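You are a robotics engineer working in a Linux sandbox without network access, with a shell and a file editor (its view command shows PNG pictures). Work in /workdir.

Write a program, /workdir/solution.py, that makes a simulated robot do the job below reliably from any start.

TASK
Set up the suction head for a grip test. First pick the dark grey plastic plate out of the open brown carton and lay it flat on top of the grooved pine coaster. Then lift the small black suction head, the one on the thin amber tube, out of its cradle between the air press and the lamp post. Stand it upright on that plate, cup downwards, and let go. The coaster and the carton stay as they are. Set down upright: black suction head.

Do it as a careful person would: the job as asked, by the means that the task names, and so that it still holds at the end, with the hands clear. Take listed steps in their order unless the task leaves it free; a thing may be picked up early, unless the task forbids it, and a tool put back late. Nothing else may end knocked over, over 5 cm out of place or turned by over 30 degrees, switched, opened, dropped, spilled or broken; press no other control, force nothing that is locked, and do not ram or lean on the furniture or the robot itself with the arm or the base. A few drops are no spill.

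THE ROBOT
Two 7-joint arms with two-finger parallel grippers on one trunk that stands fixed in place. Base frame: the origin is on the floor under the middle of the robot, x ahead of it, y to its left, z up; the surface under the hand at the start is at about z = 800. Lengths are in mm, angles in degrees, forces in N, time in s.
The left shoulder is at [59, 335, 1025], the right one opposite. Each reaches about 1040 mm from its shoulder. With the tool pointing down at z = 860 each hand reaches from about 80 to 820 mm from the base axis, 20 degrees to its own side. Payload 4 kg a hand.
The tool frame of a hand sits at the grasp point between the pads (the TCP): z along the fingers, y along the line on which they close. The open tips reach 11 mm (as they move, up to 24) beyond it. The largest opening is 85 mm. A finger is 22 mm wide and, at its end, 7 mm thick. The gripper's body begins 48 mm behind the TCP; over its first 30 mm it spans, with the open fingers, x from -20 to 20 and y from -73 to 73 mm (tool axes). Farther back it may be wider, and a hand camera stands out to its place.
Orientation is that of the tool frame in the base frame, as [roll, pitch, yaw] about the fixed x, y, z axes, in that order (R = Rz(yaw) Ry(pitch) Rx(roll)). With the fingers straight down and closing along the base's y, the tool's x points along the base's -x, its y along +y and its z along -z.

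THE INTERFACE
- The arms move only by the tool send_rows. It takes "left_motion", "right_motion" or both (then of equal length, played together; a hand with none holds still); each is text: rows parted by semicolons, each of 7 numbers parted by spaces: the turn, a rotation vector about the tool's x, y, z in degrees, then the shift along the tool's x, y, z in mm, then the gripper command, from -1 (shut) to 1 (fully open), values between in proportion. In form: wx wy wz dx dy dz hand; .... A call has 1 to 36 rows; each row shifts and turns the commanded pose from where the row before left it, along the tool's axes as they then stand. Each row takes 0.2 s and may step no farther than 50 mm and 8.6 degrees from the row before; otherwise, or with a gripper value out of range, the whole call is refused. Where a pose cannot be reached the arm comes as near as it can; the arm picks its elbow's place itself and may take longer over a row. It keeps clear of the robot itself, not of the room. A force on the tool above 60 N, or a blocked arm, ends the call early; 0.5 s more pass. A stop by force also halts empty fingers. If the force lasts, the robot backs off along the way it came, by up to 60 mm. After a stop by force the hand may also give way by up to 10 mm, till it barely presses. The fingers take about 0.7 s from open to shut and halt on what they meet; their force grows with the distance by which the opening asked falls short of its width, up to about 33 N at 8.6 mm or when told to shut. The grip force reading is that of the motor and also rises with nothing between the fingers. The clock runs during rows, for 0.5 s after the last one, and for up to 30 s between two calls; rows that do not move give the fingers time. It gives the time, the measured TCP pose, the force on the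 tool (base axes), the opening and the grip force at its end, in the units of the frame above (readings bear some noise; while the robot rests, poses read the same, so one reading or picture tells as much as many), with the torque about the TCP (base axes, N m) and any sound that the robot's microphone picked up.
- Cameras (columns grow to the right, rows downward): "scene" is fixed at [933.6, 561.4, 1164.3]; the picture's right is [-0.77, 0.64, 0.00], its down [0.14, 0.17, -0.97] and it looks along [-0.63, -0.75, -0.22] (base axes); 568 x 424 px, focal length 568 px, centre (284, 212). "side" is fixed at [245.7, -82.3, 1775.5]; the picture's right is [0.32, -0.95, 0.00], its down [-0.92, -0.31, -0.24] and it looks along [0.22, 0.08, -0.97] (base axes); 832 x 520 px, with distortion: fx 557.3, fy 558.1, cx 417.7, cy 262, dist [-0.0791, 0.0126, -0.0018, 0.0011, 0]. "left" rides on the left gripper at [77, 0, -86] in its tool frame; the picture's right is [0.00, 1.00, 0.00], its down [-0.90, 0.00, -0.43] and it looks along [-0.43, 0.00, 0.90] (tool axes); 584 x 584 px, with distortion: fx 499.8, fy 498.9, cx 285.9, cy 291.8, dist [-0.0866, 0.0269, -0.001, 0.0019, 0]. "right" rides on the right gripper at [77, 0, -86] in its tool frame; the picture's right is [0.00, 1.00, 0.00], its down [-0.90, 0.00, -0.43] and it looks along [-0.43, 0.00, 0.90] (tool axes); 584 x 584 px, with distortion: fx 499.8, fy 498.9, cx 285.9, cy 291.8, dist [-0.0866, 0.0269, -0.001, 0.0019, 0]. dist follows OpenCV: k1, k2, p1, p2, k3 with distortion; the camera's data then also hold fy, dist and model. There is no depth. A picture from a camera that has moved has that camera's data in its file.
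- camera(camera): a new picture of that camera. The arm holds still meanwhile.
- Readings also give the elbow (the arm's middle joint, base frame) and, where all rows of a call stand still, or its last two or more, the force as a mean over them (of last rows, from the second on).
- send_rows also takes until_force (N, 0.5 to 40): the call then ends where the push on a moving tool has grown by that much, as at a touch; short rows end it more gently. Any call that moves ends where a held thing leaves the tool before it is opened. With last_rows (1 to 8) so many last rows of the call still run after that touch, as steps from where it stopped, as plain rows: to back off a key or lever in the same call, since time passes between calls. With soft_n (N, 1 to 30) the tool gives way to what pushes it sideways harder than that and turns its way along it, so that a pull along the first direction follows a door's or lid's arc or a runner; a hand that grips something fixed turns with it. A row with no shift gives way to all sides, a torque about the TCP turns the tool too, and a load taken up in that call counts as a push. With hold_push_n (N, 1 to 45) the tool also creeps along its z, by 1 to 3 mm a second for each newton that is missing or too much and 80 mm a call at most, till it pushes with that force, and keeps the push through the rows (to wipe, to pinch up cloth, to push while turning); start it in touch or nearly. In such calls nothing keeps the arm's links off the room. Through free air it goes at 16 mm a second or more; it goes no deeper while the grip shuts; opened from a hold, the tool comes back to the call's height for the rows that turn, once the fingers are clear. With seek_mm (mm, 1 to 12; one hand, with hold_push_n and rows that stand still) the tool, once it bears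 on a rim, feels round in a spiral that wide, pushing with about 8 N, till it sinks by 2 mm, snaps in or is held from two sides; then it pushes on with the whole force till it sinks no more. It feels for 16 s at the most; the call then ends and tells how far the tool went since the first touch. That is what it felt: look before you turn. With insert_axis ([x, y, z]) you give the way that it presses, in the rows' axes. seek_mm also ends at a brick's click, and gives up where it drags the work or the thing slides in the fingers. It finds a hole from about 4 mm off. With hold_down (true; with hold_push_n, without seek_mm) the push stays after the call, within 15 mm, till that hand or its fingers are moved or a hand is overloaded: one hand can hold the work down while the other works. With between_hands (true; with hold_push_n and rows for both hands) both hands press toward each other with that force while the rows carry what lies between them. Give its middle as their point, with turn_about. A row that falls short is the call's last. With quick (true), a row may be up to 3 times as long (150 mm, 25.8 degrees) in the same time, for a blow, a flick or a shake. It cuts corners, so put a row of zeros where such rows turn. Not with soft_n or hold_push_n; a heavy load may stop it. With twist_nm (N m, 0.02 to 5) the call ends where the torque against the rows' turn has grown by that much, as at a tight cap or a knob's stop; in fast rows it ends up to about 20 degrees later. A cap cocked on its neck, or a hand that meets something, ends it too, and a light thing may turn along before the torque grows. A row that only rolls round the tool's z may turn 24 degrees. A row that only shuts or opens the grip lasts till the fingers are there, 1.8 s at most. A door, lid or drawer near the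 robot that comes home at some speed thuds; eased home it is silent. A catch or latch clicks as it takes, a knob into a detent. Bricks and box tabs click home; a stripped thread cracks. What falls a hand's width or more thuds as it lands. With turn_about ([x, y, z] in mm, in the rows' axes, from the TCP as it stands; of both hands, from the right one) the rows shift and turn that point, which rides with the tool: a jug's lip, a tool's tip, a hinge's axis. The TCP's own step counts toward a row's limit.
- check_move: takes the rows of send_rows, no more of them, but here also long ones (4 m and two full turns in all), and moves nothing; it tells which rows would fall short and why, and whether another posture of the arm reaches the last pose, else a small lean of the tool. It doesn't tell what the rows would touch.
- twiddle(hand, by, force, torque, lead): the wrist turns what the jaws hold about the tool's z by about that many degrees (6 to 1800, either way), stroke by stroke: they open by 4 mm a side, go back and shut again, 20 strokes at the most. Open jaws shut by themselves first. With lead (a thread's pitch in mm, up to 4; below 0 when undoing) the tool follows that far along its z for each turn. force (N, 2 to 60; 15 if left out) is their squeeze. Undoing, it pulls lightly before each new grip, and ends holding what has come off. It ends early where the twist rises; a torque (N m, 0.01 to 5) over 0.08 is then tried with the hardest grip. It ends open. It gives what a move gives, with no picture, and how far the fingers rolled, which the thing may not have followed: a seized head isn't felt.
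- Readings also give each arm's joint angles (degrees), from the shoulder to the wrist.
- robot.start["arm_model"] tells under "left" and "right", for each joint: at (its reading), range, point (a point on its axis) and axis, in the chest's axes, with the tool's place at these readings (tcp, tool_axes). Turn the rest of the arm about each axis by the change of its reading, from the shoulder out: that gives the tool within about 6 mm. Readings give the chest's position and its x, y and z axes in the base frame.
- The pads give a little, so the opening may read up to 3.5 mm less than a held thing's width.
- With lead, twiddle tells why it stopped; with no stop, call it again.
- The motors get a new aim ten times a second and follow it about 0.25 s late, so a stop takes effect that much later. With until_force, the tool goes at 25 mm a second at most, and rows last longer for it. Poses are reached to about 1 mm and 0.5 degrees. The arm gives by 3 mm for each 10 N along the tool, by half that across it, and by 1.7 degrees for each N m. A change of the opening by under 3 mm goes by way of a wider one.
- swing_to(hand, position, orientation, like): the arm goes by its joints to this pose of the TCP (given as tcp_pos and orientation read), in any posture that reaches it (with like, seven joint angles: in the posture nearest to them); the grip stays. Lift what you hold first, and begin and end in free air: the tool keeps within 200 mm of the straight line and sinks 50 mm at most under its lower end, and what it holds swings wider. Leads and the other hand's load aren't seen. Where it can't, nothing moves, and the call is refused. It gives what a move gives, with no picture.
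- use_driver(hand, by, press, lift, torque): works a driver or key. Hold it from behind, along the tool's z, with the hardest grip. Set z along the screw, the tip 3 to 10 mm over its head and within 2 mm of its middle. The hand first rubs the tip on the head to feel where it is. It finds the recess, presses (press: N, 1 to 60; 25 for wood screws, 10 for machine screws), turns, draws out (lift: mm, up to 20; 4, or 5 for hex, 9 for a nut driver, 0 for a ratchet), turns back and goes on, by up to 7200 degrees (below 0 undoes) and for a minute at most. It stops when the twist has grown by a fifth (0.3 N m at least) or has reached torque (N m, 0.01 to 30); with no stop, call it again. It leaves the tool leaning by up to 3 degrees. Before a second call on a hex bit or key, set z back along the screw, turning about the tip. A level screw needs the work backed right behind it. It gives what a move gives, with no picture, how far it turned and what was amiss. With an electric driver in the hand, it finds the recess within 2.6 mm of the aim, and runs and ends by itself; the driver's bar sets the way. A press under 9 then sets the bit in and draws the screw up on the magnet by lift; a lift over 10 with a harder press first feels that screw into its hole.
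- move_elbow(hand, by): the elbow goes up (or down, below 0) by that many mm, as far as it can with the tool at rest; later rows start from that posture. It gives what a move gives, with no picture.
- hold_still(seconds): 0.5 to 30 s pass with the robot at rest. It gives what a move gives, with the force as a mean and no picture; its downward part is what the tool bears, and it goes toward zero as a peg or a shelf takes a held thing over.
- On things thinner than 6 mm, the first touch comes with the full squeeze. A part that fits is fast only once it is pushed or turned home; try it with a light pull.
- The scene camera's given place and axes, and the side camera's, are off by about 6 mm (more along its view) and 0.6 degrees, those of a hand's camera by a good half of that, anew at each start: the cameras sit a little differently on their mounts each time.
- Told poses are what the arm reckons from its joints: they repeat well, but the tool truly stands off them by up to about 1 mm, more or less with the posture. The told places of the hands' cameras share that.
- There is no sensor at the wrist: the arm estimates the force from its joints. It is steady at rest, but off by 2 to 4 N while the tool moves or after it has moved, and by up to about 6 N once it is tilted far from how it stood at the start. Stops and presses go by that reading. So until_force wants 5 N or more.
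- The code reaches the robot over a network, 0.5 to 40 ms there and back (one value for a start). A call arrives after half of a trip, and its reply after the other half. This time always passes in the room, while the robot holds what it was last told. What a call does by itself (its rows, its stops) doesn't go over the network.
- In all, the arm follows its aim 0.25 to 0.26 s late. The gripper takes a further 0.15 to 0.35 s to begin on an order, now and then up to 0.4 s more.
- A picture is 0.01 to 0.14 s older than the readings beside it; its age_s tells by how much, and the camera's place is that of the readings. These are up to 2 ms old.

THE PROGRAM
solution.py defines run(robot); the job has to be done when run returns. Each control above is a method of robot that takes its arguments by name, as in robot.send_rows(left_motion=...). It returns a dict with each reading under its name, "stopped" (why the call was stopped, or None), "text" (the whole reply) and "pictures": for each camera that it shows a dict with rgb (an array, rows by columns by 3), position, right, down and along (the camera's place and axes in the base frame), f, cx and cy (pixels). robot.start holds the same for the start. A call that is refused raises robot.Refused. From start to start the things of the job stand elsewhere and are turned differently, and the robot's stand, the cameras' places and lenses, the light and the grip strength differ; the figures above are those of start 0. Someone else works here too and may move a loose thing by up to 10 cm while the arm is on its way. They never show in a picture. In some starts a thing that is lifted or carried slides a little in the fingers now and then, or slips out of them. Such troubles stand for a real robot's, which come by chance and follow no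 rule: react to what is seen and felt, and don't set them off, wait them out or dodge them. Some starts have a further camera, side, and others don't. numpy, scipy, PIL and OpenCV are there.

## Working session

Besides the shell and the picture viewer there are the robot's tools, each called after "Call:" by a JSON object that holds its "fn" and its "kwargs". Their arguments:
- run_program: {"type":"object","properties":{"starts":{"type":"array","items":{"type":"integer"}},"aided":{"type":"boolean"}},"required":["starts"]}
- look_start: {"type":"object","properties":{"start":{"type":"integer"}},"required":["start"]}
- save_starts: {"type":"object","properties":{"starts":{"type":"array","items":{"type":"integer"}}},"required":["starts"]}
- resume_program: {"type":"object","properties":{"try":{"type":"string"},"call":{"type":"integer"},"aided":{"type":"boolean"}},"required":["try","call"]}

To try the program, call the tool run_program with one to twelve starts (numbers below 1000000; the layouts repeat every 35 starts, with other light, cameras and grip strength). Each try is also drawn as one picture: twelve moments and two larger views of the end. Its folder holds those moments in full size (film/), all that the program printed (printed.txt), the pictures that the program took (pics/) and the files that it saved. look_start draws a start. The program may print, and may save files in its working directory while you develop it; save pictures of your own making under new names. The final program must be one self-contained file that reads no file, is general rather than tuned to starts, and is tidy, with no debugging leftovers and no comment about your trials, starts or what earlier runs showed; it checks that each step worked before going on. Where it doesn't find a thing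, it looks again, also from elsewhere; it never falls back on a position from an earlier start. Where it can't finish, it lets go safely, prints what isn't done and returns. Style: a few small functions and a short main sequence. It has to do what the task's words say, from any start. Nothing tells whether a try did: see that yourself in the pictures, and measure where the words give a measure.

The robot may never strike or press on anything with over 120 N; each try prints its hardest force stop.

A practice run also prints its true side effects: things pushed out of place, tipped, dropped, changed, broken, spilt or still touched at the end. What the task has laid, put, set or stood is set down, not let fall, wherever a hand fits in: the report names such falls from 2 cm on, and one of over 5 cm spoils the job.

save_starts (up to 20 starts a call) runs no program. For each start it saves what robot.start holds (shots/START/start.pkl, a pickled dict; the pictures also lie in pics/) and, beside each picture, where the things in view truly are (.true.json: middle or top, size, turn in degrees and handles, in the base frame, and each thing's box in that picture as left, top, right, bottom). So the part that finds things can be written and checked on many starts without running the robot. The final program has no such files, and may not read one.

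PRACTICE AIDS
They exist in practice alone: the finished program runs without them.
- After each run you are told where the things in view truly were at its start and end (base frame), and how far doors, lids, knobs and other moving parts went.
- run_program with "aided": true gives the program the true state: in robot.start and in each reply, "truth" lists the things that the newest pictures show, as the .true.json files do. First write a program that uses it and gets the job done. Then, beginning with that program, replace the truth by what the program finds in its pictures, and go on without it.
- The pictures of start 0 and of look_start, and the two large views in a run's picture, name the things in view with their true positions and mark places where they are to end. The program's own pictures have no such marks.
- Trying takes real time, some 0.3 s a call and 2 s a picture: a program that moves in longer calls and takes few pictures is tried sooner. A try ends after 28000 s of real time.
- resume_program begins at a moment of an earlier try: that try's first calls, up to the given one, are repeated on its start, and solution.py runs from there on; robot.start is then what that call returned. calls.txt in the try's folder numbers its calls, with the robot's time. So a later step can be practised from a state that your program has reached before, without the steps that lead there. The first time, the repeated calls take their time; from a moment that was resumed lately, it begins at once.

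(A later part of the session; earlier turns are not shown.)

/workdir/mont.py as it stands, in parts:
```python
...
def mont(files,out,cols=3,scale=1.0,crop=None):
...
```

View /workdir/runs/017_start205/film.png

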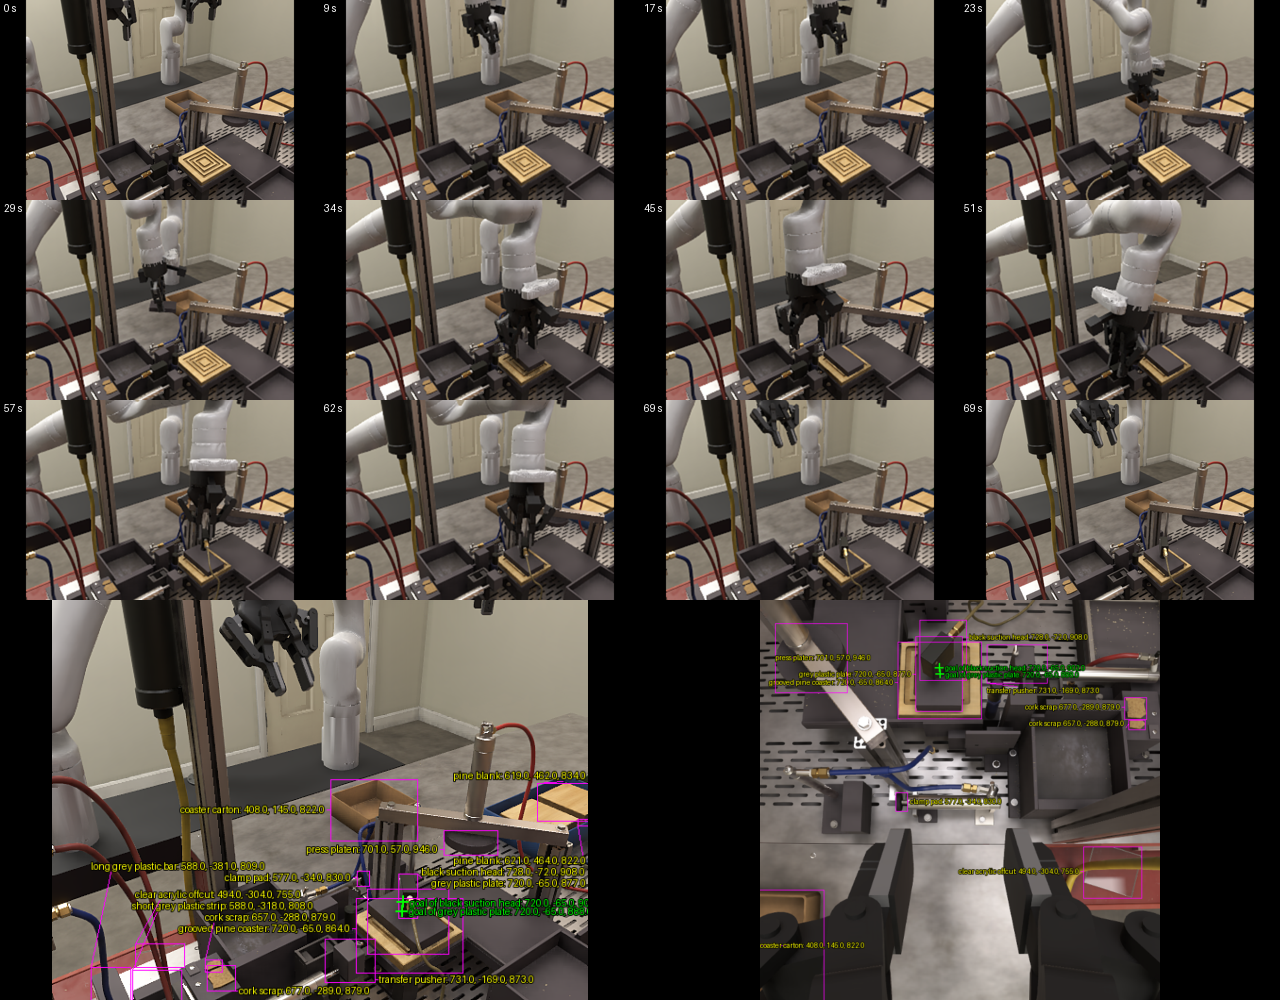

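```bash
cd /workdir && ls runs/017_start200 runs/017_start200/film runs/017_start200/pics && cat runs/017_start205/calls.txt | cut -c1-170 && cat mont.py
```

```text
runs/017_start200:
calls.txt
film
film.png
pics
printed.txt
solution.py

runs/017_start200/film:
00_0s.png
01_11s.png
02_19s.png
03_26s.png
04_32s.png
05_37s.png
06_49s.png
07_55s.png
08_60s.png
09_66s.png
10_73s.png
11_73s.png

runs/017_start200/pics:
000_left.json
000_left.png
000_right.json
000_right.png
000_scene.json
000_scene.png
000_side.json
000_side.png
005_right.json
005_right.png
007_right.json
007_right.png
009_right.json
009_right.png
012_right.json
012_right.png
014_right.json
014_right.png
022_right.json
022_right.png
024_right.json
024_right.png
034_right.json
034_right.png
037_right.json
037_right.png
039_right.json
039_right.png
053_right.json
053_right.png
1 2.5 s send_rows
2 3.8 s send_rows
3 8.6 s swing_to
4 8.6 s camera
5 9.5 s send_rows
6 9.5 s camera
7 12.9 s send_rows
8 12.9 s camera
9 16.7 s send_rows
10 16.7 s camera
11 19.0 s send_rows
12 19.0 s camera
13 20.3 s send_rows
14 23.2 s send_rows
15 25.0 s send_rows
16 26.9 s send_rows
17 28.6 s send_rows
18 28.7 s camera
19 31.2 s send_rows
20 31.2 s camera
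21 32.9 s send_rows
22 34.0 s send_rows
23 36.9 s send_rows
24 38.7 s send_rows
25 40.1 s send_rows
26 41.4 s send_rows
27 42.7 s send_rows
28 43.8 s send_rows
29 43.8 s camera
30 45.4 s send_rows
31 45.4 s camera
32 49.4 s send_rows
33 49.4 s camera
34 50.1 s send_rows
35 51.4 s send_rows
36 52.9 s send_rows
37 54.6 s send_rows
38 56.7 s send_rows
39 60.5 s send_rows
40 61.9 s send_rows
41 63.2 s send_rows
42 64.6 s send_rows
43 66.6 s send_rows
44 66.6 s camera
45 69.0 s send_rows
import sys,cv2,numpy as np
def mont(files,out,cols=3,scale=1.0,crop=None):
    ims=[]
    for f in files:
        im=cv2.imread(f) if isinstance(f,str) else f
        if crop: im=im[crop[1]:crop[3],crop[0]:crop[2]]
        ims.append(cv2.resize(im,None,fx=scale,fy=scale,interpolation=cv2.INTER_CUBIC if scale>1 else cv2.INTER_AREA))
    h=max(i.shape[0] for i in ims);w=max(i.shape[1] for i in ims)
    rows=(len(ims)+cols-1)//cols
    M=np.zeros((rows*h,cols*w,3),np.uint8)
    for k,i in enumerate(ims):
        M[k//cols*h:k//cols*h+i.shape[0],k%cols*w:k%cols*w+i.shape[1]]=i
    cv2.imwrite(out,M)
```

```bash
cd /workdir && python -c "
import glob
from mont import mont
fs=[sorted(glob.glob(d+'/pics/*_right.png'))[-1] for d in sorted(glob.glob('runs/017_start*'))]
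mont(fs,'final17.png',cols=4,scale=0.8,crop=(60,0,460,400))
"; cat runs/017_start*/printed.txt | sort | uniq -c
```

```text
     12 Done: the suction head stands on the plate.
```

View /workdir/final17.png

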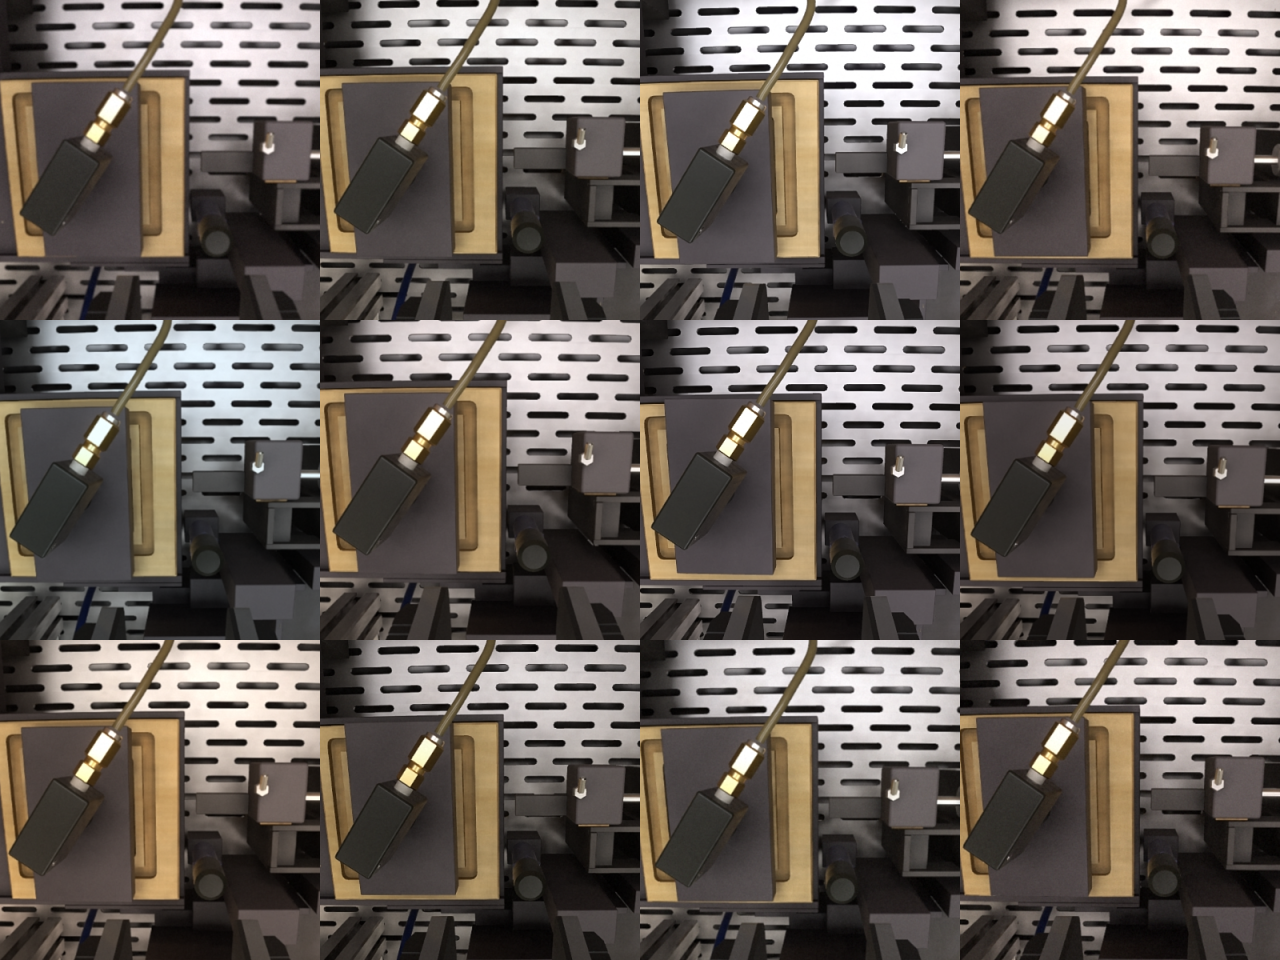

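Call:
{"fn": "run_program", "kwargs": {"starts": [212,213,214,215,216,217,218,219,220,221,222,223]}}

```text
start 212: the program ran to its end; ended at 70 s after 44 calls; force stops 0; side effects: none; picture: runs/018_start212/film.png
truly, at the start (base frame, mm): grey plastic plate middle [357.0, 95.0, 811.0], turned -90.0 degrees; grooved pine coaster middle [669.0, -115.0, 864.0], turned -90.0 degrees; black suction head middle [653.0, -245.0, 885.0], turned -90.0 degrees; clamp pad middle [527.0, -84.0, 830.0], slid to -0.0 (shut 0.0, open 30.0); coaster carton middle [357.0, 95.0, 822.0], turned -90.0 degrees; pine blank middle [572.0, 297.0, 834.0], turned -88.0 degrees; press platen middle [651.0, 7.0, 946.0], slid to -0.0 (shut 0.0, open 70.0); cork scrap middle [607.0, -338.0, 879.0], turned -90.0 degrees; pine blank middle [571.0, 297.0, 822.0], turned -88.0 degrees; cork scrap middle [627.0, -339.0, 879.0], turned -90.0 degrees; transfer pusher middle [681.0, -219.0, 873.0], slid to -0.0 (shut 0.0, open 122.0); pine blank middle [572.0, 297.0, 810.0], turned -90.0 degrees; blue parts box middle [570.0, 355.0, 822.0], turned -90.0 degrees; short grey plastic strip middle [537.0, -368.0, 808.0], turned -90.0 degrees; pine blank middle [569.0, 412.0, 834.0], turned -89.0 degrees; clear acrylic offcut middle [444.0, -354.0, 755.0], turned -108.0 degrees
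truly, at the end (base frame, mm): grey plastic plate middle [669.0, -112.0, 877.0], turned -180.0 degrees; grooved pine coaster middle [670.0, -115.0, 864.0], turned -90.0 degrees; black suction head middle [682.0, -120.0, 908.0], turned -36.0 degrees; press platen middle [651.0, 7.0, 946.0], slid to -0.0 (shut 0.0, open 70.0); clamp pad middle [527.0, -84.0, 830.0], slid to -0.0 (shut 0.0, open 30.0); transfer pusher middle [681.0, -219.0, 873.0], slid to -0.0 (shut 0.0, open 122.0); cork scrap middle [607.0, -338.0, 879.0], turned -90.0 degrees; cork scrap middle [627.0, -339.0, 879.0], turned -90.0 degrees; coaster carton middle [357.0, 95.0, 822.0], turned -90.0 degrees; pine blank middle [569.0, 412.0, 834.0], turned -89.0 degrees; pine blank middle [571.0, 414.0, 822.0], turned -91.0 degrees; pine blank middle [570.0, 412.0, 810.0], turned -88.0 degrees; short grey plastic strip middle [537.0, -368.0, 808.0], turned -90.0 degrees; blue parts box middle [570.0, 355.0, 822.0], turned -90.0 degrees; pine blank middle [572.0, 297.0, 834.0], turned -88.0 degrees; pine blank middle [571.0, 297.0, 822.0], turned -88.0 degrees
truly, parts that move: clamp pad slides from 0 (shut) to 30 (open) mm: -0 at the start, -0 to -0 on the way, -0 at the end; press platen slides from 0 (shut) to 70 (open) mm: -0 at the start, -0 to -0 on the way, -0 at the end; transfer pusher slides from 0 (shut) to 122 (open) mm: -0 at the start, -0 to -0 on the way, -0 at the end
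Done: the suction head stands on the plate.

start 213: the program ran to its end; ended at 71 s after 44 calls; force stops 0; side effects: none; picture: runs/018_start213/film.png
truly, at the start (base frame, mm): grey plastic plate middle [356.0, 145.0, 811.0], turned -90.0 degrees; grooved pine coaster middle [669.0, -65.0, 864.0], turned -90.0 degrees; black suction head middle [653.0, -195.0, 885.0], turned -90.0 degrees; coaster carton middle [356.0, 145.0, 822.0], turned -90.0 degrees; clamp pad middle [527.0, -34.0, 830.0], slid to -0.0 (shut 0.0, open 30.0); press platen middle [651.0, 57.0, 946.0], slid to -0.0 (shut 0.0, open 70.0); cork scrap middle [607.0, -288.0, 879.0], turned -90.0 degrees; transfer pusher middle [681.0, -169.0, 873.0], slid to -0.0 (shut 0.0, open 122.0); pine blank middle [572.0, 347.0, 834.0], turned -88.0 degrees; cork scrap middle [627.0, -289.0, 879.0], turned -90.0 degrees; pine blank middle [571.0, 347.0, 822.0], turned -88.0 degrees; pine blank middle [572.0, 347.0, 810.0], turned -90.0 degrees; short grey plastic strip middle [536.0, -318.0, 808.0], turned -90.0 degrees; blue parts box middle [570.0, 405.0, 822.0], turned -90.0 degrees; clear acrylic offcut middle [444.0, -304.0, 755.0], turned -108.0 degrees; pine blank middle [569.0, 462.0, 834.0], turned -89.0 degrees
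truly, at the end (base frame, mm): grey plastic plate middle [670.0, -63.0, 877.0], turned 180.0 degrees; grooved pine coaster middle [669.0, -65.0, 864.0], turned -90.0 degrees; black suction head middle [682.0, -72.0, 908.0], turned -36.0 degrees; press platen middle [651.0, 57.0, 946.0], slid to -0.0 (shut 0.0, open 70.0); clamp pad middle [527.0, -34.0, 830.0], slid to -0.0 (shut 0.0, open 30.0); transfer pusher middle [681.0, -169.0, 873.0], slid to -0.0 (shut 0.0, open 122.0); cork scrap middle [607.0, -288.0, 879.0], turned -90.0 degrees; cork scrap middle [627.0, -289.0, 879.0], turned -90.0 degrees; pine blank middle [569.0, 462.0, 834.0], turned -89.0 degrees; short grey plastic strip middle [536.0, -318.0, 808.0], turned -90.0 degrees; pine blank middle [571.0, 464.0, 822.0], turned -91.0 degrees; pine blank middle [570.0, 462.0, 810.0], turned -88.0 degrees; coaster carton middle [356.0, 145.0, 822.0], turned -90.0 degrees; pine blank middle [572.0, 347.0, 834.0], turned -88.0 degrees; blue parts box middle [570.0, 405.0, 822.0], turned -90.0 degrees; pine blank middle [571.0, 347.0, 822.0], turned -88.0 degrees
truly, parts that move: clamp pad slides from 0 (shut) to 30 (open) mm: -0 at the start, -0 to -0 on the way, -0 at the end; press platen slides from 0 (shut) to 70 (open) mm: -0 at the start, -0 to -0 on the way, -0 at the end; transfer pusher slides from 0 (shut) to 122 (open) mm: -0 at the start, -0 to -0 on the way, -0 at the end
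Done: the suction head stands on the plate.

start 214: the program ran to its end; ended at 70 s after 44 calls; force stops 0; side effects: none; picture: runs/018_start214/film.png
truly, at the start (base frame, mm): grey plastic plate middle [361.0, 45.0, 811.0], turned -90.0 degrees; grooved pine coaster middle [669.0, -165.0, 864.0], turned -90.0 degrees; black suction head middle [653.0, -295.0, 885.0], turned -90.0 degrees; clamp pad middle [527.0, -134.0, 830.0], slid to -0.0 (shut 0.0, open 30.0); press platen middle [651.0, -43.0, 946.0], slid to -0.0 (shut 0.0, open 70.0); coaster carton middle [361.0, 45.0, 822.0], turned -90.0 degrees; pine blank middle [572.0, 247.0, 834.0], turned -88.0 degrees; pine blank middle [571.0, 247.0, 822.0], turned -88.0 degrees; pine blank middle [572.0, 247.0, 810.0], turned -90.0 degrees; blue parts box middle [570.0, 305.0, 822.0], turned -90.0 degrees; cork scrap middle [607.0, -388.0, 879.0], turned -90.0 degrees; pine blank middle [569.0, 362.0, 834.0], turned -89.0 degrees; clear acrylic offcut middle [444.0, -404.0, 755.0], turned -108.0 degrees; cork scrap middle [627.0, -389.0, 879.0], turned -90.0 degrees; pine blank middle [571.0, 364.0, 822.0], turned -91.0 degrees; short grey plastic strip middle [541.0, -418.0, 808.0], turned -90.0 degrees
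truly, at the end (base frame, mm): grey plastic plate middle [673.0, -166.0, 877.0], turned 180.0 degrees; grooved pine coaster middle [669.0, -165.0, 864.0], turned -90.0 degrees; black suction head middle [682.0, -173.0, 908.0], turned -36.0 degrees; press platen middle [651.0, -43.0, 946.0], slid to -0.0 (shut 0.0, open 70.0); clamp pad middle [527.0, -134.0, 830.0], slid to -0.0 (shut 0.0, open 30.0); transfer pusher middle [681.0, -269.0, 873.0], slid to -0.0 (shut 0.0, open 122.0); coaster carton middle [361.0, 45.0, 822.0], turned -90.0 degrees; cork scrap middle [607.0, -388.0, 879.0], turned -90.0 degrees; cork scrap middle [627.0, -389.0, 879.0], turned -90.0 degrees; pine blank middle [569.0, 362.0, 834.0], turned -89.0 degrees; cork pad middle [565.0, 515.0, 811.0], turned -90.0 degrees; cork pad middle [566.0, 513.0, 808.0], turned -93.0 degrees; green cork tray middle [565.0, 515.0, 809.0], turned -90.0 degrees; pine blank middle [571.0, 364.0, 822.0], turned -91.0 degrees; pine blank middle [570.0, 362.0, 810.0], turned -88.0 degrees
truly, parts that move: clamp pad slides from 0 (shut) to 30 (open) mm: -0 at the start, -0 to -0 on the way, -0 at the end; press platen slides from 0 (shut) to 70 (open) mm: -0 at the start, -0 to -0 on the way, -0 at the end; transfer pusher slides from 0 (shut) to 122 (open) mm: -0 at the start, -0 to -0 on the way, -0 at the end; fittings drawer slides from 0 (shut) to 340 (open) mm: 0 at the start, 0 to 0 on the way, 0 at the end; feeder pusher slides from 0 (shut) to 106 (open) mm: -0 at the start, -0 to -0 on the way, -0 at the end
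Done: the suction head stands on the plate.

start 215: the program ran to its end; ended at 67 s after 44 calls; force stops 0; side effects: none; picture: runs/018_start215/film.png
truly, at the start (base frame, mm): grey plastic plate middle [357.0, 145.0, 811.0], turned -90.0 degrees; grooved pine coaster middle [669.0, -65.0, 864.0], turned -90.0 degrees; black suction head middle [653.0, -195.0, 885.0], turned -90.0 degrees; pine blank middle [572.0, 347.0, 834.0], turned -88.0 degrees; pine blank middle [571.0, 347.0, 822.0], turned -88.0 degrees; pine blank middle [572.0, 347.0, 810.0], turned -90.0 degrees; blue parts box middle [570.0, 405.0, 822.0], turned -90.0 degrees; coaster carton middle [357.0, 145.0, 822.0], turned -90.0 degrees; press platen middle [651.0, 57.0, 946.0], slid to -0.0 (shut 0.0, open 70.0); pine blank middle [569.0, 462.0, 834.0], turned -89.0 degrees; pine blank middle [571.0, 464.0, 822.0], turned -91.0 degrees; pine blank middle [570.0, 462.0, 810.0], turned -88.0 degrees; blue glue dauber middle [690.0, 345.0, 826.0], turned -80.0 degrees; clamp pad middle [527.0, -34.0, 830.0], slid to -0.0 (shut 0.0, open 30.0); cork glue pot middle [693.0, 440.0, 815.0], turned -90.0 degrees; cork scrap middle [607.0, -288.0, 879.0], turned -90.0 degrees
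truly, at the end (base frame, mm): grey plastic plate middle [671.0, -64.0, 877.0], turned -180.0 degrees; grooved pine coaster middle [669.0, -65.0, 864.0], turned -90.0 degrees; black suction head middle [682.0, -71.0, 908.0], turned -35.0 degrees; press platen middle [651.0, 57.0, 946.0], slid to -0.0 (shut 0.0, open 70.0); clamp pad middle [527.0, -34.0, 830.0], slid to -0.0 (shut 0.0, open 30.0); transfer pusher middle [681.0, -169.0, 873.0], slid to -0.0 (shut 0.0, open 122.0); cork scrap middle [607.0, -288.0, 879.0], turned -90.0 degrees; cork scrap middle [627.0, -289.0, 879.0], turned -90.0 degrees; pine blank middle [569.0, 462.0, 834.0], turned -89.0 degrees; short grey plastic strip middle [537.0, -318.0, 808.0], turned -90.0 degrees; pine blank middle [571.0, 464.0, 822.0], turned -91.0 degrees; pine blank middle [570.0, 462.0, 810.0], turned -88.0 degrees; coaster carton middle [357.0, 145.0, 822.0], turned -90.0 degrees; pine blank middle [572.0, 347.0, 834.0], turned -88.0 degrees; blue parts box middle [570.0, 405.0, 822.0], turned -90.0 degrees; pine blank middle [571.0, 347.0, 822.0], turned -88.0 degrees
truly, parts that move: press platen slides from 0 (shut) to 70 (open) mm: -0 at the start, -0 to -0 on the way, -0 at the end; clamp pad slides from 0 (shut) to 30 (open) mm: -0 at the start, -0 to -0 on the way, -0 at the end; transfer pusher slides from 0 (shut) to 122 (open) mm: -0 at the start, -0 to -0 on the way, -0 at the end; fittings drawer slides from 0 (shut) to 340 (open) mm: 0 at the start, 0 to 0 on the way, 0 at the end; packing drawer slides from 0 (shut) to 340 (open) mm: 0 at the start, 0 to 0 on the way, 0 at the end; feeder pusher slides from 0 (shut) to 106 (open) mm: -0 at the start, -0 to -0 on the way, -0 at the end
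Done: the suction head stands on the plate.

start 216: the program ran to its end; ended at 90 s after 55 calls; force stops 0; side effects: none; picture: runs/018_start216/film.png
truly, at the start (base frame, mm): grey plastic plate middle [360.0, 45.0, 811.0], turned -90.0 degrees; grooved pine coaster middle [669.0, -165.0, 864.0], turned -90.0 degrees; black suction head middle [653.0, -295.0, 885.0], turned -90.0 degrees; pine blank middle [572.0, 247.0, 834.0], turned -88.0 degrees; coaster carton middle [360.0, 45.0, 822.0], turned -90.0 degrees; clamp pad middle [527.0, -134.0, 830.0], slid to -0.0 (shut 0.0, open 30.0); pine blank middle [571.0, 247.0, 822.0], turned -88.0 degrees; press platen middle [651.0, -43.0, 946.0], slid to -0.0 (shut 0.0, open 70.0); pine blank middle [572.0, 247.0, 810.0], turned -90.0 degrees; blue parts box middle [570.0, 305.0, 822.0], turned -90.0 degrees; cork scrap middle [607.0, -388.0, 879.0], turned -90.0 degrees; pine blank middle [569.0, 362.0, 834.0], turned -89.0 degrees; cork scrap middle [627.0, -389.0, 879.0], turned -90.0 degrees; transfer pusher middle [681.0, -269.0, 873.0], slid to -0.0 (shut 0.0, open 122.0); pine blank middle [571.0, 364.0, 822.0], turned -91.0 degrees; pine blank middle [570.0, 362.0, 810.0], turned -88.0 degrees
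truly, at the end (base frame, mm): grey plastic plate middle [671.0, -164.0, 877.0], turned 179.0 degrees; grooved pine coaster middle [669.0, -165.0, 864.0], turned -90.0 degrees; black suction head middle [681.0, -171.0, 908.0], turned -35.0 degrees; press platen middle [651.0, -43.0, 946.0], slid to -0.0 (shut 0.0, open 70.0); clamp pad middle [527.0, -134.0, 830.0], slid to -0.0 (shut 0.0, open 30.0); transfer pusher middle [681.0, -269.0, 873.0], slid to -0.0 (shut 0.0, open 122.0); coaster carton middle [360.0, 45.0, 822.0], turned -90.0 degrees; cork scrap middle [607.0, -388.0, 879.0], turned -90.0 degrees; pine blank middle [569.0, 362.0, 834.0], turned -89.0 degrees; cork scrap middle [627.0, -389.0, 879.0], turned -90.0 degrees; cork pad middle [565.0, 515.0, 811.0], turned -90.0 degrees; cork pad middle [566.0, 513.0, 808.0], turned -93.0 degrees; green cork tray middle [565.0, 515.0, 809.0], turned -90.0 degrees; pine blank middle [571.0, 364.0, 822.0], turned -91.0 degrees; pine blank middle [570.0, 362.0, 810.0], turned -88.0 degrees
truly, parts that move: clamp pad slides from 0 (shut) to 30 (open) mm: -0 at the start, -0 to -0 on the way, -0 at the end; press platen slides from 0 (shut) to 70 (open) mm: -0 at the start, -0 to -0 on the way, -0 at the end; transfer pusher slides from 0 (shut) to 122 (open) mm: -0 at the start, -0 to -0 on the way, -0 at the end; feeder pusher slides from 0 (shut) to 106 (open) mm: -0 at the start, -0 to -0 on the way, -0 at the end
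The plate has slid in the fingers; taking a new grip on the bench.
Done: the suction head stands on the plate.

start 217: the program ran to its end; ended at 70 s after 44 calls; force stops 0; side effects: none; picture: runs/018_start217/film.png
truly, at the start (base frame, mm): grey plastic plate middle [363.0, 95.0, 811.0], turned -90.0 degrees; grooved pine coaster middle [669.0, -115.0, 864.0], turned -90.0 degrees; black suction head middle [653.0, -245.0, 885.0], turned -90.0 degrees; clamp pad middle [527.0, -84.0, 830.0], slid to -0.0 (shut 0.0, open 30.0); cork scrap middle [607.0, -338.0, 879.0], turned -90.0 degrees; press platen middle [651.0, 7.0, 946.0], slid to -0.0 (shut 0.0, open 70.0); coaster carton middle [363.0, 95.0, 822.0], turned -90.0 degrees; cork scrap middle [627.0, -339.0, 879.0], turned -90.0 degrees; transfer pusher middle [681.0, -219.0, 873.0], slid to -0.0 (shut 0.0, open 122.0); short grey plastic strip middle [543.0, -368.0, 808.0], turned -90.0 degrees; pine blank middle [572.0, 297.0, 834.0], turned -88.0 degrees; clear acrylic offcut middle [444.0, -354.0, 755.0], turned -108.0 degrees; pine blank middle [571.0, 297.0, 822.0], turned -88.0 degrees; pine blank middle [572.0, 297.0, 810.0], turned -90.0 degrees; long grey plastic bar middle [543.0, -431.0, 809.0], turned -90.0 degrees; blue parts box middle [570.0, 355.0, 822.0], turned -90.0 degrees
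truly, at the end (base frame, mm): grey plastic plate middle [671.0, -114.0, 877.0], turned -179.0 degrees; grooved pine coaster middle [669.0, -115.0, 864.0], turned -90.0 degrees; black suction head middle [683.0, -122.0, 908.0], turned -34.0 degrees; press platen middle [651.0, 7.0, 946.0], slid to -0.0 (shut 0.0, open 70.0); clamp pad middle [527.0, -84.0, 830.0], slid to -0.0 (shut 0.0, open 30.0); transfer pusher middle [681.0, -219.0, 873.0], slid to -0.0 (shut 0.0, open 122.0); cork scrap middle [607.0, -338.0, 879.0], turned -90.0 degrees; cork scrap middle [627.0, -339.0, 879.0], turned -90.0 degrees; coaster carton middle [363.0, 95.0, 822.0], turned -90.0 degrees; pine blank middle [569.0, 412.0, 834.0], turned -89.0 degrees; pine blank middle [571.0, 414.0, 822.0], turned -91.0 degrees; cork pad middle [565.0, 565.0, 811.0], turned -90.0 degrees; pine blank middle [570.0, 412.0, 810.0], turned -88.0 degrees; cork pad middle [566.0, 563.0, 808.0], turned -93.0 degrees; green cork tray middle [565.0, 565.0, 809.0], turned -90.0 degrees; short grey plastic strip middle [543.0, -368.0, 808.0], turned -90.0 degrees
truly, parts that move: clamp pad slides from 0 (shut) to 30 (open) mm: -0 at the start, -0 to -0 on the way, -0 at the end; press platen slides from 0 (shut) to 70 (open) mm: -0 at the start, -0 to -0 on the way, -0 at the end; transfer pusher slides from 0 (shut) to 122 (open) mm: -0 at the start, -0 to -0 on the way, -0 at the end
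Done: the suction head stands on the plate.

start 218: the program ran to its end; ended at 73 s after 44 calls; force stops 0; side effects: none; picture: runs/018_start218/film.png
truly, at the start (base frame, mm): grey plastic plate middle [355.0, 95.0, 811.0], turned -90.0 degrees; grooved pine coaster middle [669.0, -114.0, 864.0], turned -90.0 degrees; black suction head middle [653.0, -245.0, 885.0], turned -90.0 degrees; coaster carton middle [355.0, 95.0, 822.0], turned -90.0 degrees; clamp pad middle [527.0, -84.0, 830.0], slid to -0.0 (shut 0.0, open 30.0); cork scrap middle [607.0, -337.0, 879.0], turned -90.0 degrees; press platen middle [651.0, 7.0, 946.0], slid to -0.0 (shut 0.0, open 70.0); cork scrap middle [627.0, -339.0, 879.0], turned -90.0 degrees; pine blank middle [572.0, 297.0, 834.0], turned -88.0 degrees; short grey plastic strip middle [535.0, -368.0, 808.0], turned -90.0 degrees; pine blank middle [571.0, 297.0, 822.0], turned -88.0 degrees; pine blank middle [572.0, 297.0, 810.0], turned -90.0 degrees; transfer pusher middle [681.0, -219.0, 873.0], slid to -0.0 (shut 0.0, open 122.0); clear acrylic offcut middle [444.0, -354.0, 755.0], turned -108.0 degrees; long grey plastic bar middle [535.0, -431.0, 809.0], turned -90.0 degrees; blue parts box middle [570.0, 355.0, 822.0], turned -90.0 degrees
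truly, at the end (base frame, mm): grey plastic plate middle [672.0, -114.0, 877.0], turned 180.0 degrees; grooved pine coaster middle [670.0, -114.0, 864.0], turned -90.0 degrees; black suction head middle [683.0, -121.0, 908.0], turned -36.0 degrees; press platen middle [651.0, 7.0, 946.0], slid to -0.0 (shut 0.0, open 70.0); clamp pad middle [527.0, -84.0, 830.0], slid to -0.0 (shut 0.0, open 30.0); transfer pusher middle [681.0, -219.0, 873.0], slid to -0.0 (shut 0.0, open 122.0); cork scrap middle [607.0, -337.0, 879.0], turned -90.0 degrees; cork scrap middle [627.0, -339.0, 879.0], turned -90.0 degrees; coaster carton middle [355.0, 95.0, 822.0], turned -90.0 degrees; pine blank middle [569.0, 412.0, 834.0], turned -89.0 degrees; pine blank middle [570.0, 414.0, 822.0], turned -90.0 degrees; cork pad middle [565.0, 565.0, 811.0], turned -90.0 degrees; pine blank middle [570.0, 412.0, 810.0], turned -88.0 degrees; cork pad middle [566.0, 563.0, 808.0], turned -93.0 degrees; cork pad middle [565.0, 566.0, 805.0], turned -88.0 degrees; green cork tray middle [565.0, 565.0, 809.0], turned -90.0 degrees
truly, parts that move: clamp pad slides from 0 (shut) to 30 (open) mm: -0 at the start, -0 to -0 on the way, -0 at the end; press platen slides from 0 (shut) to 70 (open) mm: -0 at the start, -0 to -0 on the way, -0 at the end; transfer pusher slides from 0 (shut) to 122 (open) mm: -0 at the start, -0 to -0 on the way, -0 at the end; red swing clamp lever turns from 0 (shut) to 85 (open) degrees: 85 at the start, 85 to 85 on the way, 85 at the end
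Done: the suction head stands on the plate.

start 219: the program ran to its end; ended at 70 s after 44 calls; force stops 0; side effects: none; picture: runs/018_start219/film.png
truly, at the start (base frame, mm): grey plastic plate middle [365.0, 95.0, 811.0], turned -90.0 degrees; grooved pine coaster middle [669.0, -115.0, 864.0], turned -90.0 degrees; black suction head middle [653.0, -245.0, 885.0], turned -90.0 degrees; clamp pad middle [527.0, -84.0, 830.0], slid to -0.0 (shut 0.0, open 30.0); press platen middle [651.0, 7.0, 946.0], slid to -0.0 (shut 0.0, open 70.0); coaster carton middle [365.0, 95.0, 822.0], turned -90.0 degrees; transfer pusher middle [681.0, -219.0, 873.0], slid to -0.0 (shut 0.0, open 122.0); cork scrap middle [627.0, -339.0, 879.0], turned -90.0 degrees; pine blank middle [572.0, 297.0, 834.0], turned -88.0 degrees; pine blank middle [571.0, 297.0, 822.0], turned -88.0 degrees; short grey plastic strip middle [545.0, -368.0, 808.0], turned -90.0 degrees; pine blank middle [572.0, 297.0, 810.0], turned -90.0 degrees; clear acrylic offcut middle [444.0, -354.0, 755.0], turned -108.0 degrees; blue parts box middle [570.0, 355.0, 822.0], turned -90.0 degrees; long grey plastic bar middle [544.0, -432.0, 809.0], turned -90.0 degrees; pine blank middle [569.0, 412.0, 834.0], turned -89.0 degrees
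truly, at the end (base frame, mm): grey plastic plate middle [669.0, -113.0, 877.0], turned 180.0 degrees; grooved pine coaster middle [670.0, -114.0, 864.0], turned -90.0 degrees; black suction head middle [681.0, -120.0, 908.0], turned -35.0 degrees; press platen middle [651.0, 7.0, 946.0], slid to -0.0 (shut 0.0, open 70.0); clamp pad middle [527.0, -84.0, 830.0], slid to -0.0 (shut 0.0, open 30.0); transfer pusher middle [681.0, -219.0, 873.0], slid to -0.0 (shut 0.0, open 122.0); cork scrap middle [627.0, -339.0, 879.0], turned -90.0 degrees; coaster carton middle [365.0, 95.0, 822.0], turned -90.0 degrees; pine blank middle [569.0, 412.0, 834.0], turned -89.0 degrees; pine blank middle [571.0, 414.0, 822.0], turned -91.0 degrees; cork pad middle [565.0, 565.0, 811.0], turned -90.0 degrees; pine blank middle [570.0, 412.0, 810.0], turned -88.0 degrees; cork pad middle [566.0, 563.0, 808.0], turned -93.0 degrees; cork pad middle [566.0, 566.0, 805.0], turned -88.0 degrees; green cork tray middle [565.0, 565.0, 809.0], turned -90.0 degrees; short grey plastic strip middle [545.0, -368.0, 808.0], turned -90.0 degrees
truly, parts that move: clamp pad slides from 0 (shut) to 30 (open) mm: -0 at the start, -0 to -0 on the way, -0 at the end; press platen slides from 0 (shut) to 70 (open) mm: -0 at the start, -0 to -0 on the way, -0 at the end; transfer pusher slides from 0 (shut) to 122 (open) mm: -0 at the start, -0 to -0 on the way, -0 at the end; fittings drawer slides from 0 (shut) to 340 (open) mm: 0 at the start, 0 to 0 on the way, 0 at the end; packing drawer slides from 0 (shut) to 340 (open) mm: 0 at the start, 0 to 0 on the way, 0 at the end; feeder pusher slides from 0 (shut) to 106 (open) mm: -0 at the start, -0 to -0 on the way, -0 at the end
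Done: the suction head stands on the plate.

start 220: the program ran to its end; ended at 72 s after 44 calls; force stops 0; side effects: none; picture: runs/018_start220/film.png
truly, at the start (base frame, mm): grey plastic plate middle [416.0, 45.0, 811.0], turned -90.0 degrees; grooved pine coaster middle [719.0, -165.0, 864.0], turned -90.0 degrees; black suction head middle [703.0, -295.0, 885.0], turned -90.0 degrees; coaster carton middle [416.0, 45.0, 822.0], turned -90.0 degrees; clamp pad middle [577.0, -134.0, 830.0], slid to -0.0 (shut 0.0, open 30.0); pine blank middle [622.0, 247.0, 834.0], turned -88.0 degrees; press platen middle [701.0, -43.0, 946.0], slid to -0.0 (shut 0.0, open 70.0); pine blank middle [621.0, 247.0, 822.0], turned -88.0 degrees; pine blank middle [622.0, 247.0, 810.0], turned -90.0 degrees; clear acrylic offcut middle [494.0, -404.0, 755.0], turned -108.0 degrees; cork scrap middle [657.0, -388.0, 879.0], turned -90.0 degrees; short grey plastic strip middle [596.0, -418.0, 808.0], turned -90.0 degrees; cork scrap middle [677.0, -389.0, 879.0], turned -90.0 degrees; blue parts box middle [620.0, 305.0, 822.0], turned -90.0 degrees; pine blank middle [619.0, 362.0, 834.0], turned -89.0 degrees; long grey plastic bar middle [594.0, -481.0, 809.0], turned -90.0 degrees
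truly, at the end (base frame, mm): grey plastic plate middle [722.0, -166.0, 877.0], turned 180.0 degrees; grooved pine coaster middle [719.0, -165.0, 864.0], turned -90.0 degrees; black suction head middle [730.0, -174.0, 908.0], turned -36.0 degrees; press platen middle [701.0, -43.0, 946.0], slid to -0.0 (shut 0.0, open 70.0); clamp pad middle [577.0, -134.0, 830.0], slid to -0.0 (shut 0.0, open 30.0); coaster carton middle [416.0, 45.0, 822.0], turned -90.0 degrees; transfer pusher middle [731.0, -269.0, 873.0], slid to -0.0 (shut 0.0, open 122.0); cork scrap middle [657.0, -388.0, 879.0], turned -90.0 degrees; cork scrap middle [677.0, -389.0, 879.0], turned -90.0 degrees; cork pad middle [615.0, 515.0, 811.0], turned -90.0 degrees; pine blank middle [619.0, 362.0, 834.0], turned -89.0 degrees; cork pad middle [616.0, 513.0, 808.0], turned -93.0 degrees; green cork tray middle [615.0, 515.0, 809.0], turned -90.0 degrees
truly, parts that move: clamp pad slides from 0 (shut) to 30 (open) mm: -0 at the start, -0 to -0 on the way, -0 at the end; press platen slides from 0 (shut) to 70 (open) mm: -0 at the start, -0 to -0 on the way, -0 at the end; transfer pusher slides from 0 (shut) to 122 (open) mm: -0 at the start, -0 to -0 on the way, -0 at the end
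Done: the suction head stands on the plate.

start 221: the program ran to its end; ended at 71 s after 44 calls; force stops 0; side effects: none; picture: runs/018_start221/film.png
truly, at the start (base frame, mm): grey plastic plate middle [404.0, 95.0, 811.0], turned -90.0 degrees; grooved pine coaster middle [719.0, -114.0, 864.0], turned -90.0 degrees; black suction head middle [703.0, -245.0, 885.0], turned -90.0 degrees; coaster carton middle [404.0, 95.0, 822.0], turned -90.0 degrees; clamp pad middle [577.0, -84.0, 830.0], slid to -0.0 (shut 0.0, open 30.0); press platen middle [701.0, 7.0, 946.0], slid to -0.0 (shut 0.0, open 70.0); pine blank middle [622.0, 297.0, 834.0], turned -88.0 degrees; cork scrap middle [657.0, -337.0, 879.0], turned -90.0 degrees; pine blank middle [621.0, 297.0, 822.0], turned -88.0 degrees; cork scrap middle [677.0, -339.0, 879.0], turned -90.0 degrees; pine blank middle [622.0, 297.0, 810.0], turned -90.0 degrees; transfer pusher middle [731.0, -219.0, 873.0], slid to -0.0 (shut 0.0, open 122.0); short grey plastic strip middle [584.0, -368.0, 808.0], turned -90.0 degrees; blue parts box middle [620.0, 355.0, 822.0], turned -90.0 degrees; clear acrylic offcut middle [494.0, -354.0, 755.0], turned -108.0 degrees; pine blank middle [619.0, 412.0, 834.0], turned -89.0 degrees
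truly, at the end (base frame, mm): grey plastic plate middle [720.0, -114.0, 877.0], turned 179.0 degrees; grooved pine coaster middle [720.0, -115.0, 864.0], turned -90.0 degrees; black suction head middle [729.0, -124.0, 908.0], turned -36.0 degrees; press platen middle [701.0, 7.0, 946.0], slid to -0.0 (shut 0.0, open 70.0); clamp pad middle [577.0, -84.0, 830.0], slid to -0.0 (shut 0.0, open 30.0); transfer pusher middle [731.0, -219.0, 873.0], slid to -0.0 (shut 0.0, open 122.0); coaster carton middle [404.0, 95.0, 822.0], turned -90.0 degrees; cork scrap middle [657.0, -337.0, 879.0], turned -90.0 degrees; cork scrap middle [677.0, -339.0, 879.0], turned -90.0 degrees; pine blank middle [619.0, 412.0, 834.0], turned -89.0 degrees; short grey plastic strip middle [584.0, -368.0, 808.0], turned -90.0 degrees; pine blank middle [620.0, 414.0, 822.0], turned -90.0 degrees
truly, parts that move: clamp pad slides from 0 (shut) to 30 (open) mm: -0 at the start, -0 to -0 on the way, -0 at the end; press platen slides from 0 (shut) to 70 (open) mm: -0 at the start, -0 to -0 on the way, -0 at the end; transfer pusher slides from 0 (shut) to 122 (open) mm: -0 at the start, -0 to -0 on the way, -0 at the end; fittings drawer slides from 0 (shut) to 340 (open) mm: 0 at the start, 0 to 0 on the way, 0 at the end; red swing clamp lever turns from 0 (shut) to 85 (open) degrees: 85 at the start, 85 to 85 on the way, 85 at the end
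Done: the suction head stands on the plate.

start 222: the program ran to its end; ended at 88 s after 55 calls; force stops 0; side effects: none; picture: runs/018_start222/film.png
truly, at the start (base frame, mm): grey plastic plate middle [349.0, 45.0, 811.0], turned -90.0 degrees; grooved pine coaster middle [669.0, -165.0, 864.0], turned -90.0 degrees; black suction head middle [653.0, -295.0, 885.0], turned -90.0 degrees; clamp pad middle [527.0, -134.0, 830.0], slid to -0.0 (shut 0.0, open 30.0); press platen middle [651.0, -43.0, 946.0], slid to -0.0 (shut 0.0, open 70.0); cork scrap middle [607.0, -388.0, 879.0], turned -90.0 degrees; cork scrap middle [627.0, -389.0, 879.0], turned -90.0 degrees; short grey plastic strip middle [529.0, -418.0, 808.0], turned -90.0 degrees; coaster carton middle [349.0, 45.0, 822.0], turned -90.0 degrees; transfer pusher middle [681.0, -269.0, 873.0], slid to -0.0 (shut 0.0, open 122.0); clear acrylic offcut middle [444.0, -404.0, 755.0], turned -108.0 degrees; pine blank middle [572.0, 247.0, 834.0], turned -88.0 degrees; pine blank middle [571.0, 247.0, 822.0], turned -88.0 degrees; long grey plastic bar middle [529.0, -481.0, 809.0], turned -90.0 degrees; pine blank middle [572.0, 247.0, 810.0], turned -90.0 degrees; blue parts box middle [570.0, 305.0, 822.0], turned -90.0 degrees
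truly, at the end (base frame, mm): grey plastic plate middle [670.0, -160.0, 877.0], turned -180.0 degrees; grooved pine coaster middle [670.0, -165.0, 864.0], turned -90.0 degrees; black suction head middle [681.0, -168.0, 908.0], turned -35.0 degrees; press platen middle [651.0, -43.0, 946.0], slid to -0.0 (shut 0.0, open 70.0); clamp pad middle [527.0, -134.0, 830.0], slid to -0.0 (shut 0.0, open 30.0); transfer pusher middle [681.0, -269.0, 873.0], slid to -0.0 (shut 0.0, open 122.0); coaster carton middle [349.0, 45.0, 822.0], turned -90.0 degrees; cork scrap middle [607.0, -388.0, 879.0], turned -90.0 degrees; pine blank middle [569.0, 362.0, 834.0], turned -89.0 degrees; cork pad middle [565.0, 515.0, 811.0], turned -90.0 degrees; cork scrap middle [627.0, -389.0, 879.0], turned -90.0 degrees; cork pad middle [566.0, 513.0, 808.0], turned -93.0 degrees; green cork tray middle [565.0, 515.0, 809.0], turned -90.0 degrees; pine blank middle [571.0, 364.0, 822.0], turned -91.0 degrees; pine blank middle [570.0, 362.0, 810.0], turned -88.0 degrees; blue parts box middle [570.0, 305.0, 822.0], turned -90.0 degrees
truly, parts that move: clamp pad slides from 0 (shut) to 30 (open) mm: -0 at the start, -0 to -0 on the way, -0 at the end; press platen slides from 0 (shut) to 70 (open) mm: -0 at the start, -0 to -0 on the way, -0 at the end; transfer pusher slides from 0 (shut) to 122 (open) mm: -0 at the start, -0 to -0 on the way, -0 at the end
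The plate has slid in the fingers; taking a new grip on the bench.
Done: the suction head stands on the plate.

start 223: the program ran to its end; ended at 71 s after 44 calls; force stops 0; side effects: none; picture: runs/018_start223/film.png
truly, at the start (base frame, mm): grey plastic plate middle [414.0, 45.0, 811.0], turned -90.0 degrees; grooved pine coaster middle [719.0, -165.0, 864.0], turned -90.0 degrees; black suction head middle [703.0, -295.0, 885.0], turned -90.0 degrees; coaster carton middle [414.0, 45.0, 822.0], turned -90.0 degrees; pine blank middle [622.0, 247.0, 834.0], turned -88.0 degrees; press platen middle [701.0, -43.0, 946.0], slid to -0.0 (shut 0.0, open 70.0); pine blank middle [621.0, 247.0, 822.0], turned -88.0 degrees; clamp pad middle [577.0, -134.0, 830.0], slid to -0.0 (shut 0.0, open 30.0); pine blank middle [622.0, 247.0, 810.0], turned -90.0 degrees; blue parts box middle [620.0, 305.0, 822.0], turned -90.0 degrees; pine blank middle [619.0, 362.0, 834.0], turned -89.0 degrees; cork scrap middle [657.0, -388.0, 879.0], turned -90.0 degrees; pine blank middle [621.0, 364.0, 822.0], turned -91.0 degrees; pine blank middle [620.0, 362.0, 810.0], turned -88.0 degrees; fittings drawer middle [406.0, 43.0, 675.0], slid to 0.0 (shut 0.0, open 340.0); transfer pusher middle [731.0, -269.0, 873.0], slid to -0.0 (shut 0.0, open 122.0)
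truly, at the end (base frame, mm): grey plastic plate middle [722.0, -164.0, 877.0], turned -180.0 degrees; grooved pine coaster middle [719.0, -165.0, 864.0], turned -90.0 degrees; black suction head middle [732.0, -172.0, 908.0], turned -36.0 degrees; press platen middle [701.0, -43.0, 946.0], slid to -0.0 (shut 0.0, open 70.0); clamp pad middle [577.0, -134.0, 830.0], slid to -0.0 (shut 0.0, open 30.0); coaster carton middle [414.0, 45.0, 822.0], turned -90.0 degrees; transfer pusher middle [731.0, -269.0, 873.0], slid to -0.0 (shut 0.0, open 122.0); cork scrap middle [657.0, -388.0, 879.0], turned -90.0 degrees; cork scrap middle [677.0, -389.0, 879.0], turned -90.0 degrees; cork pad middle [615.0, 515.0, 811.0], turned -90.0 degrees; pine blank middle [619.0, 362.0, 834.0], turned -89.0 degrees; cork pad middle [616.0, 513.0, 808.0], turned -93.0 degrees; green cork tray middle [615.0, 515.0, 809.0], turned -90.0 degrees
truly, parts that move: press platen slides from 0 (shut) to 70 (open) mm: -0 at the start, -0 to -0 on the way, -0 at the end; clamp pad slides from 0 (shut) to 30 (open) mm: -0 at the start, -0 to -0 on the way, -0 at the end; fittings drawer slides from 0 (shut) to 340 (open) mm: 0 at the start, 0 to 0 on the way, 0 at the end; transfer pusher slides from 0 (shut) to 122 (open) mm: -0 at the start, -0 to -0 on the way, -0 at the end; feeder pusher slides from 0 (shut) to 106 (open) mm: -0 at the start, -0 to -0 on the way, -0 at the end
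Done: the suction head stands on the plate.
```

```bash
cd /workdir && python -c "
import glob
from mont import mont
fs=[sorted(glob.glob(d+'/pics/*_right.png'))[-1] for d in sorted(glob.glob('runs/018_start*'))]
mont(fs,'final18.png',cols=4,scale=0.8,crop=(60,0,460,400))
"; cat runs/018_start*/printed.txt | sort | uniq -c; md5sum solution.py runs/017_start200/solution.py runs/018_start223/solution.py
```

```text
     12 Done: the suction head stands on the plate.
      2 The plate has slid in the fingers; taking a new grip on the bench.
86a76b3e9fcf6c102fa2ca43f5eb8dbd  solution.py
86a76b3e9fcf6c102fa2ca43f5eb8dbd  runs/017_start200/solution.py
86a76b3e9fcf6c102fa2ca43f5eb8dbd  runs/018_start223/solution.py
```

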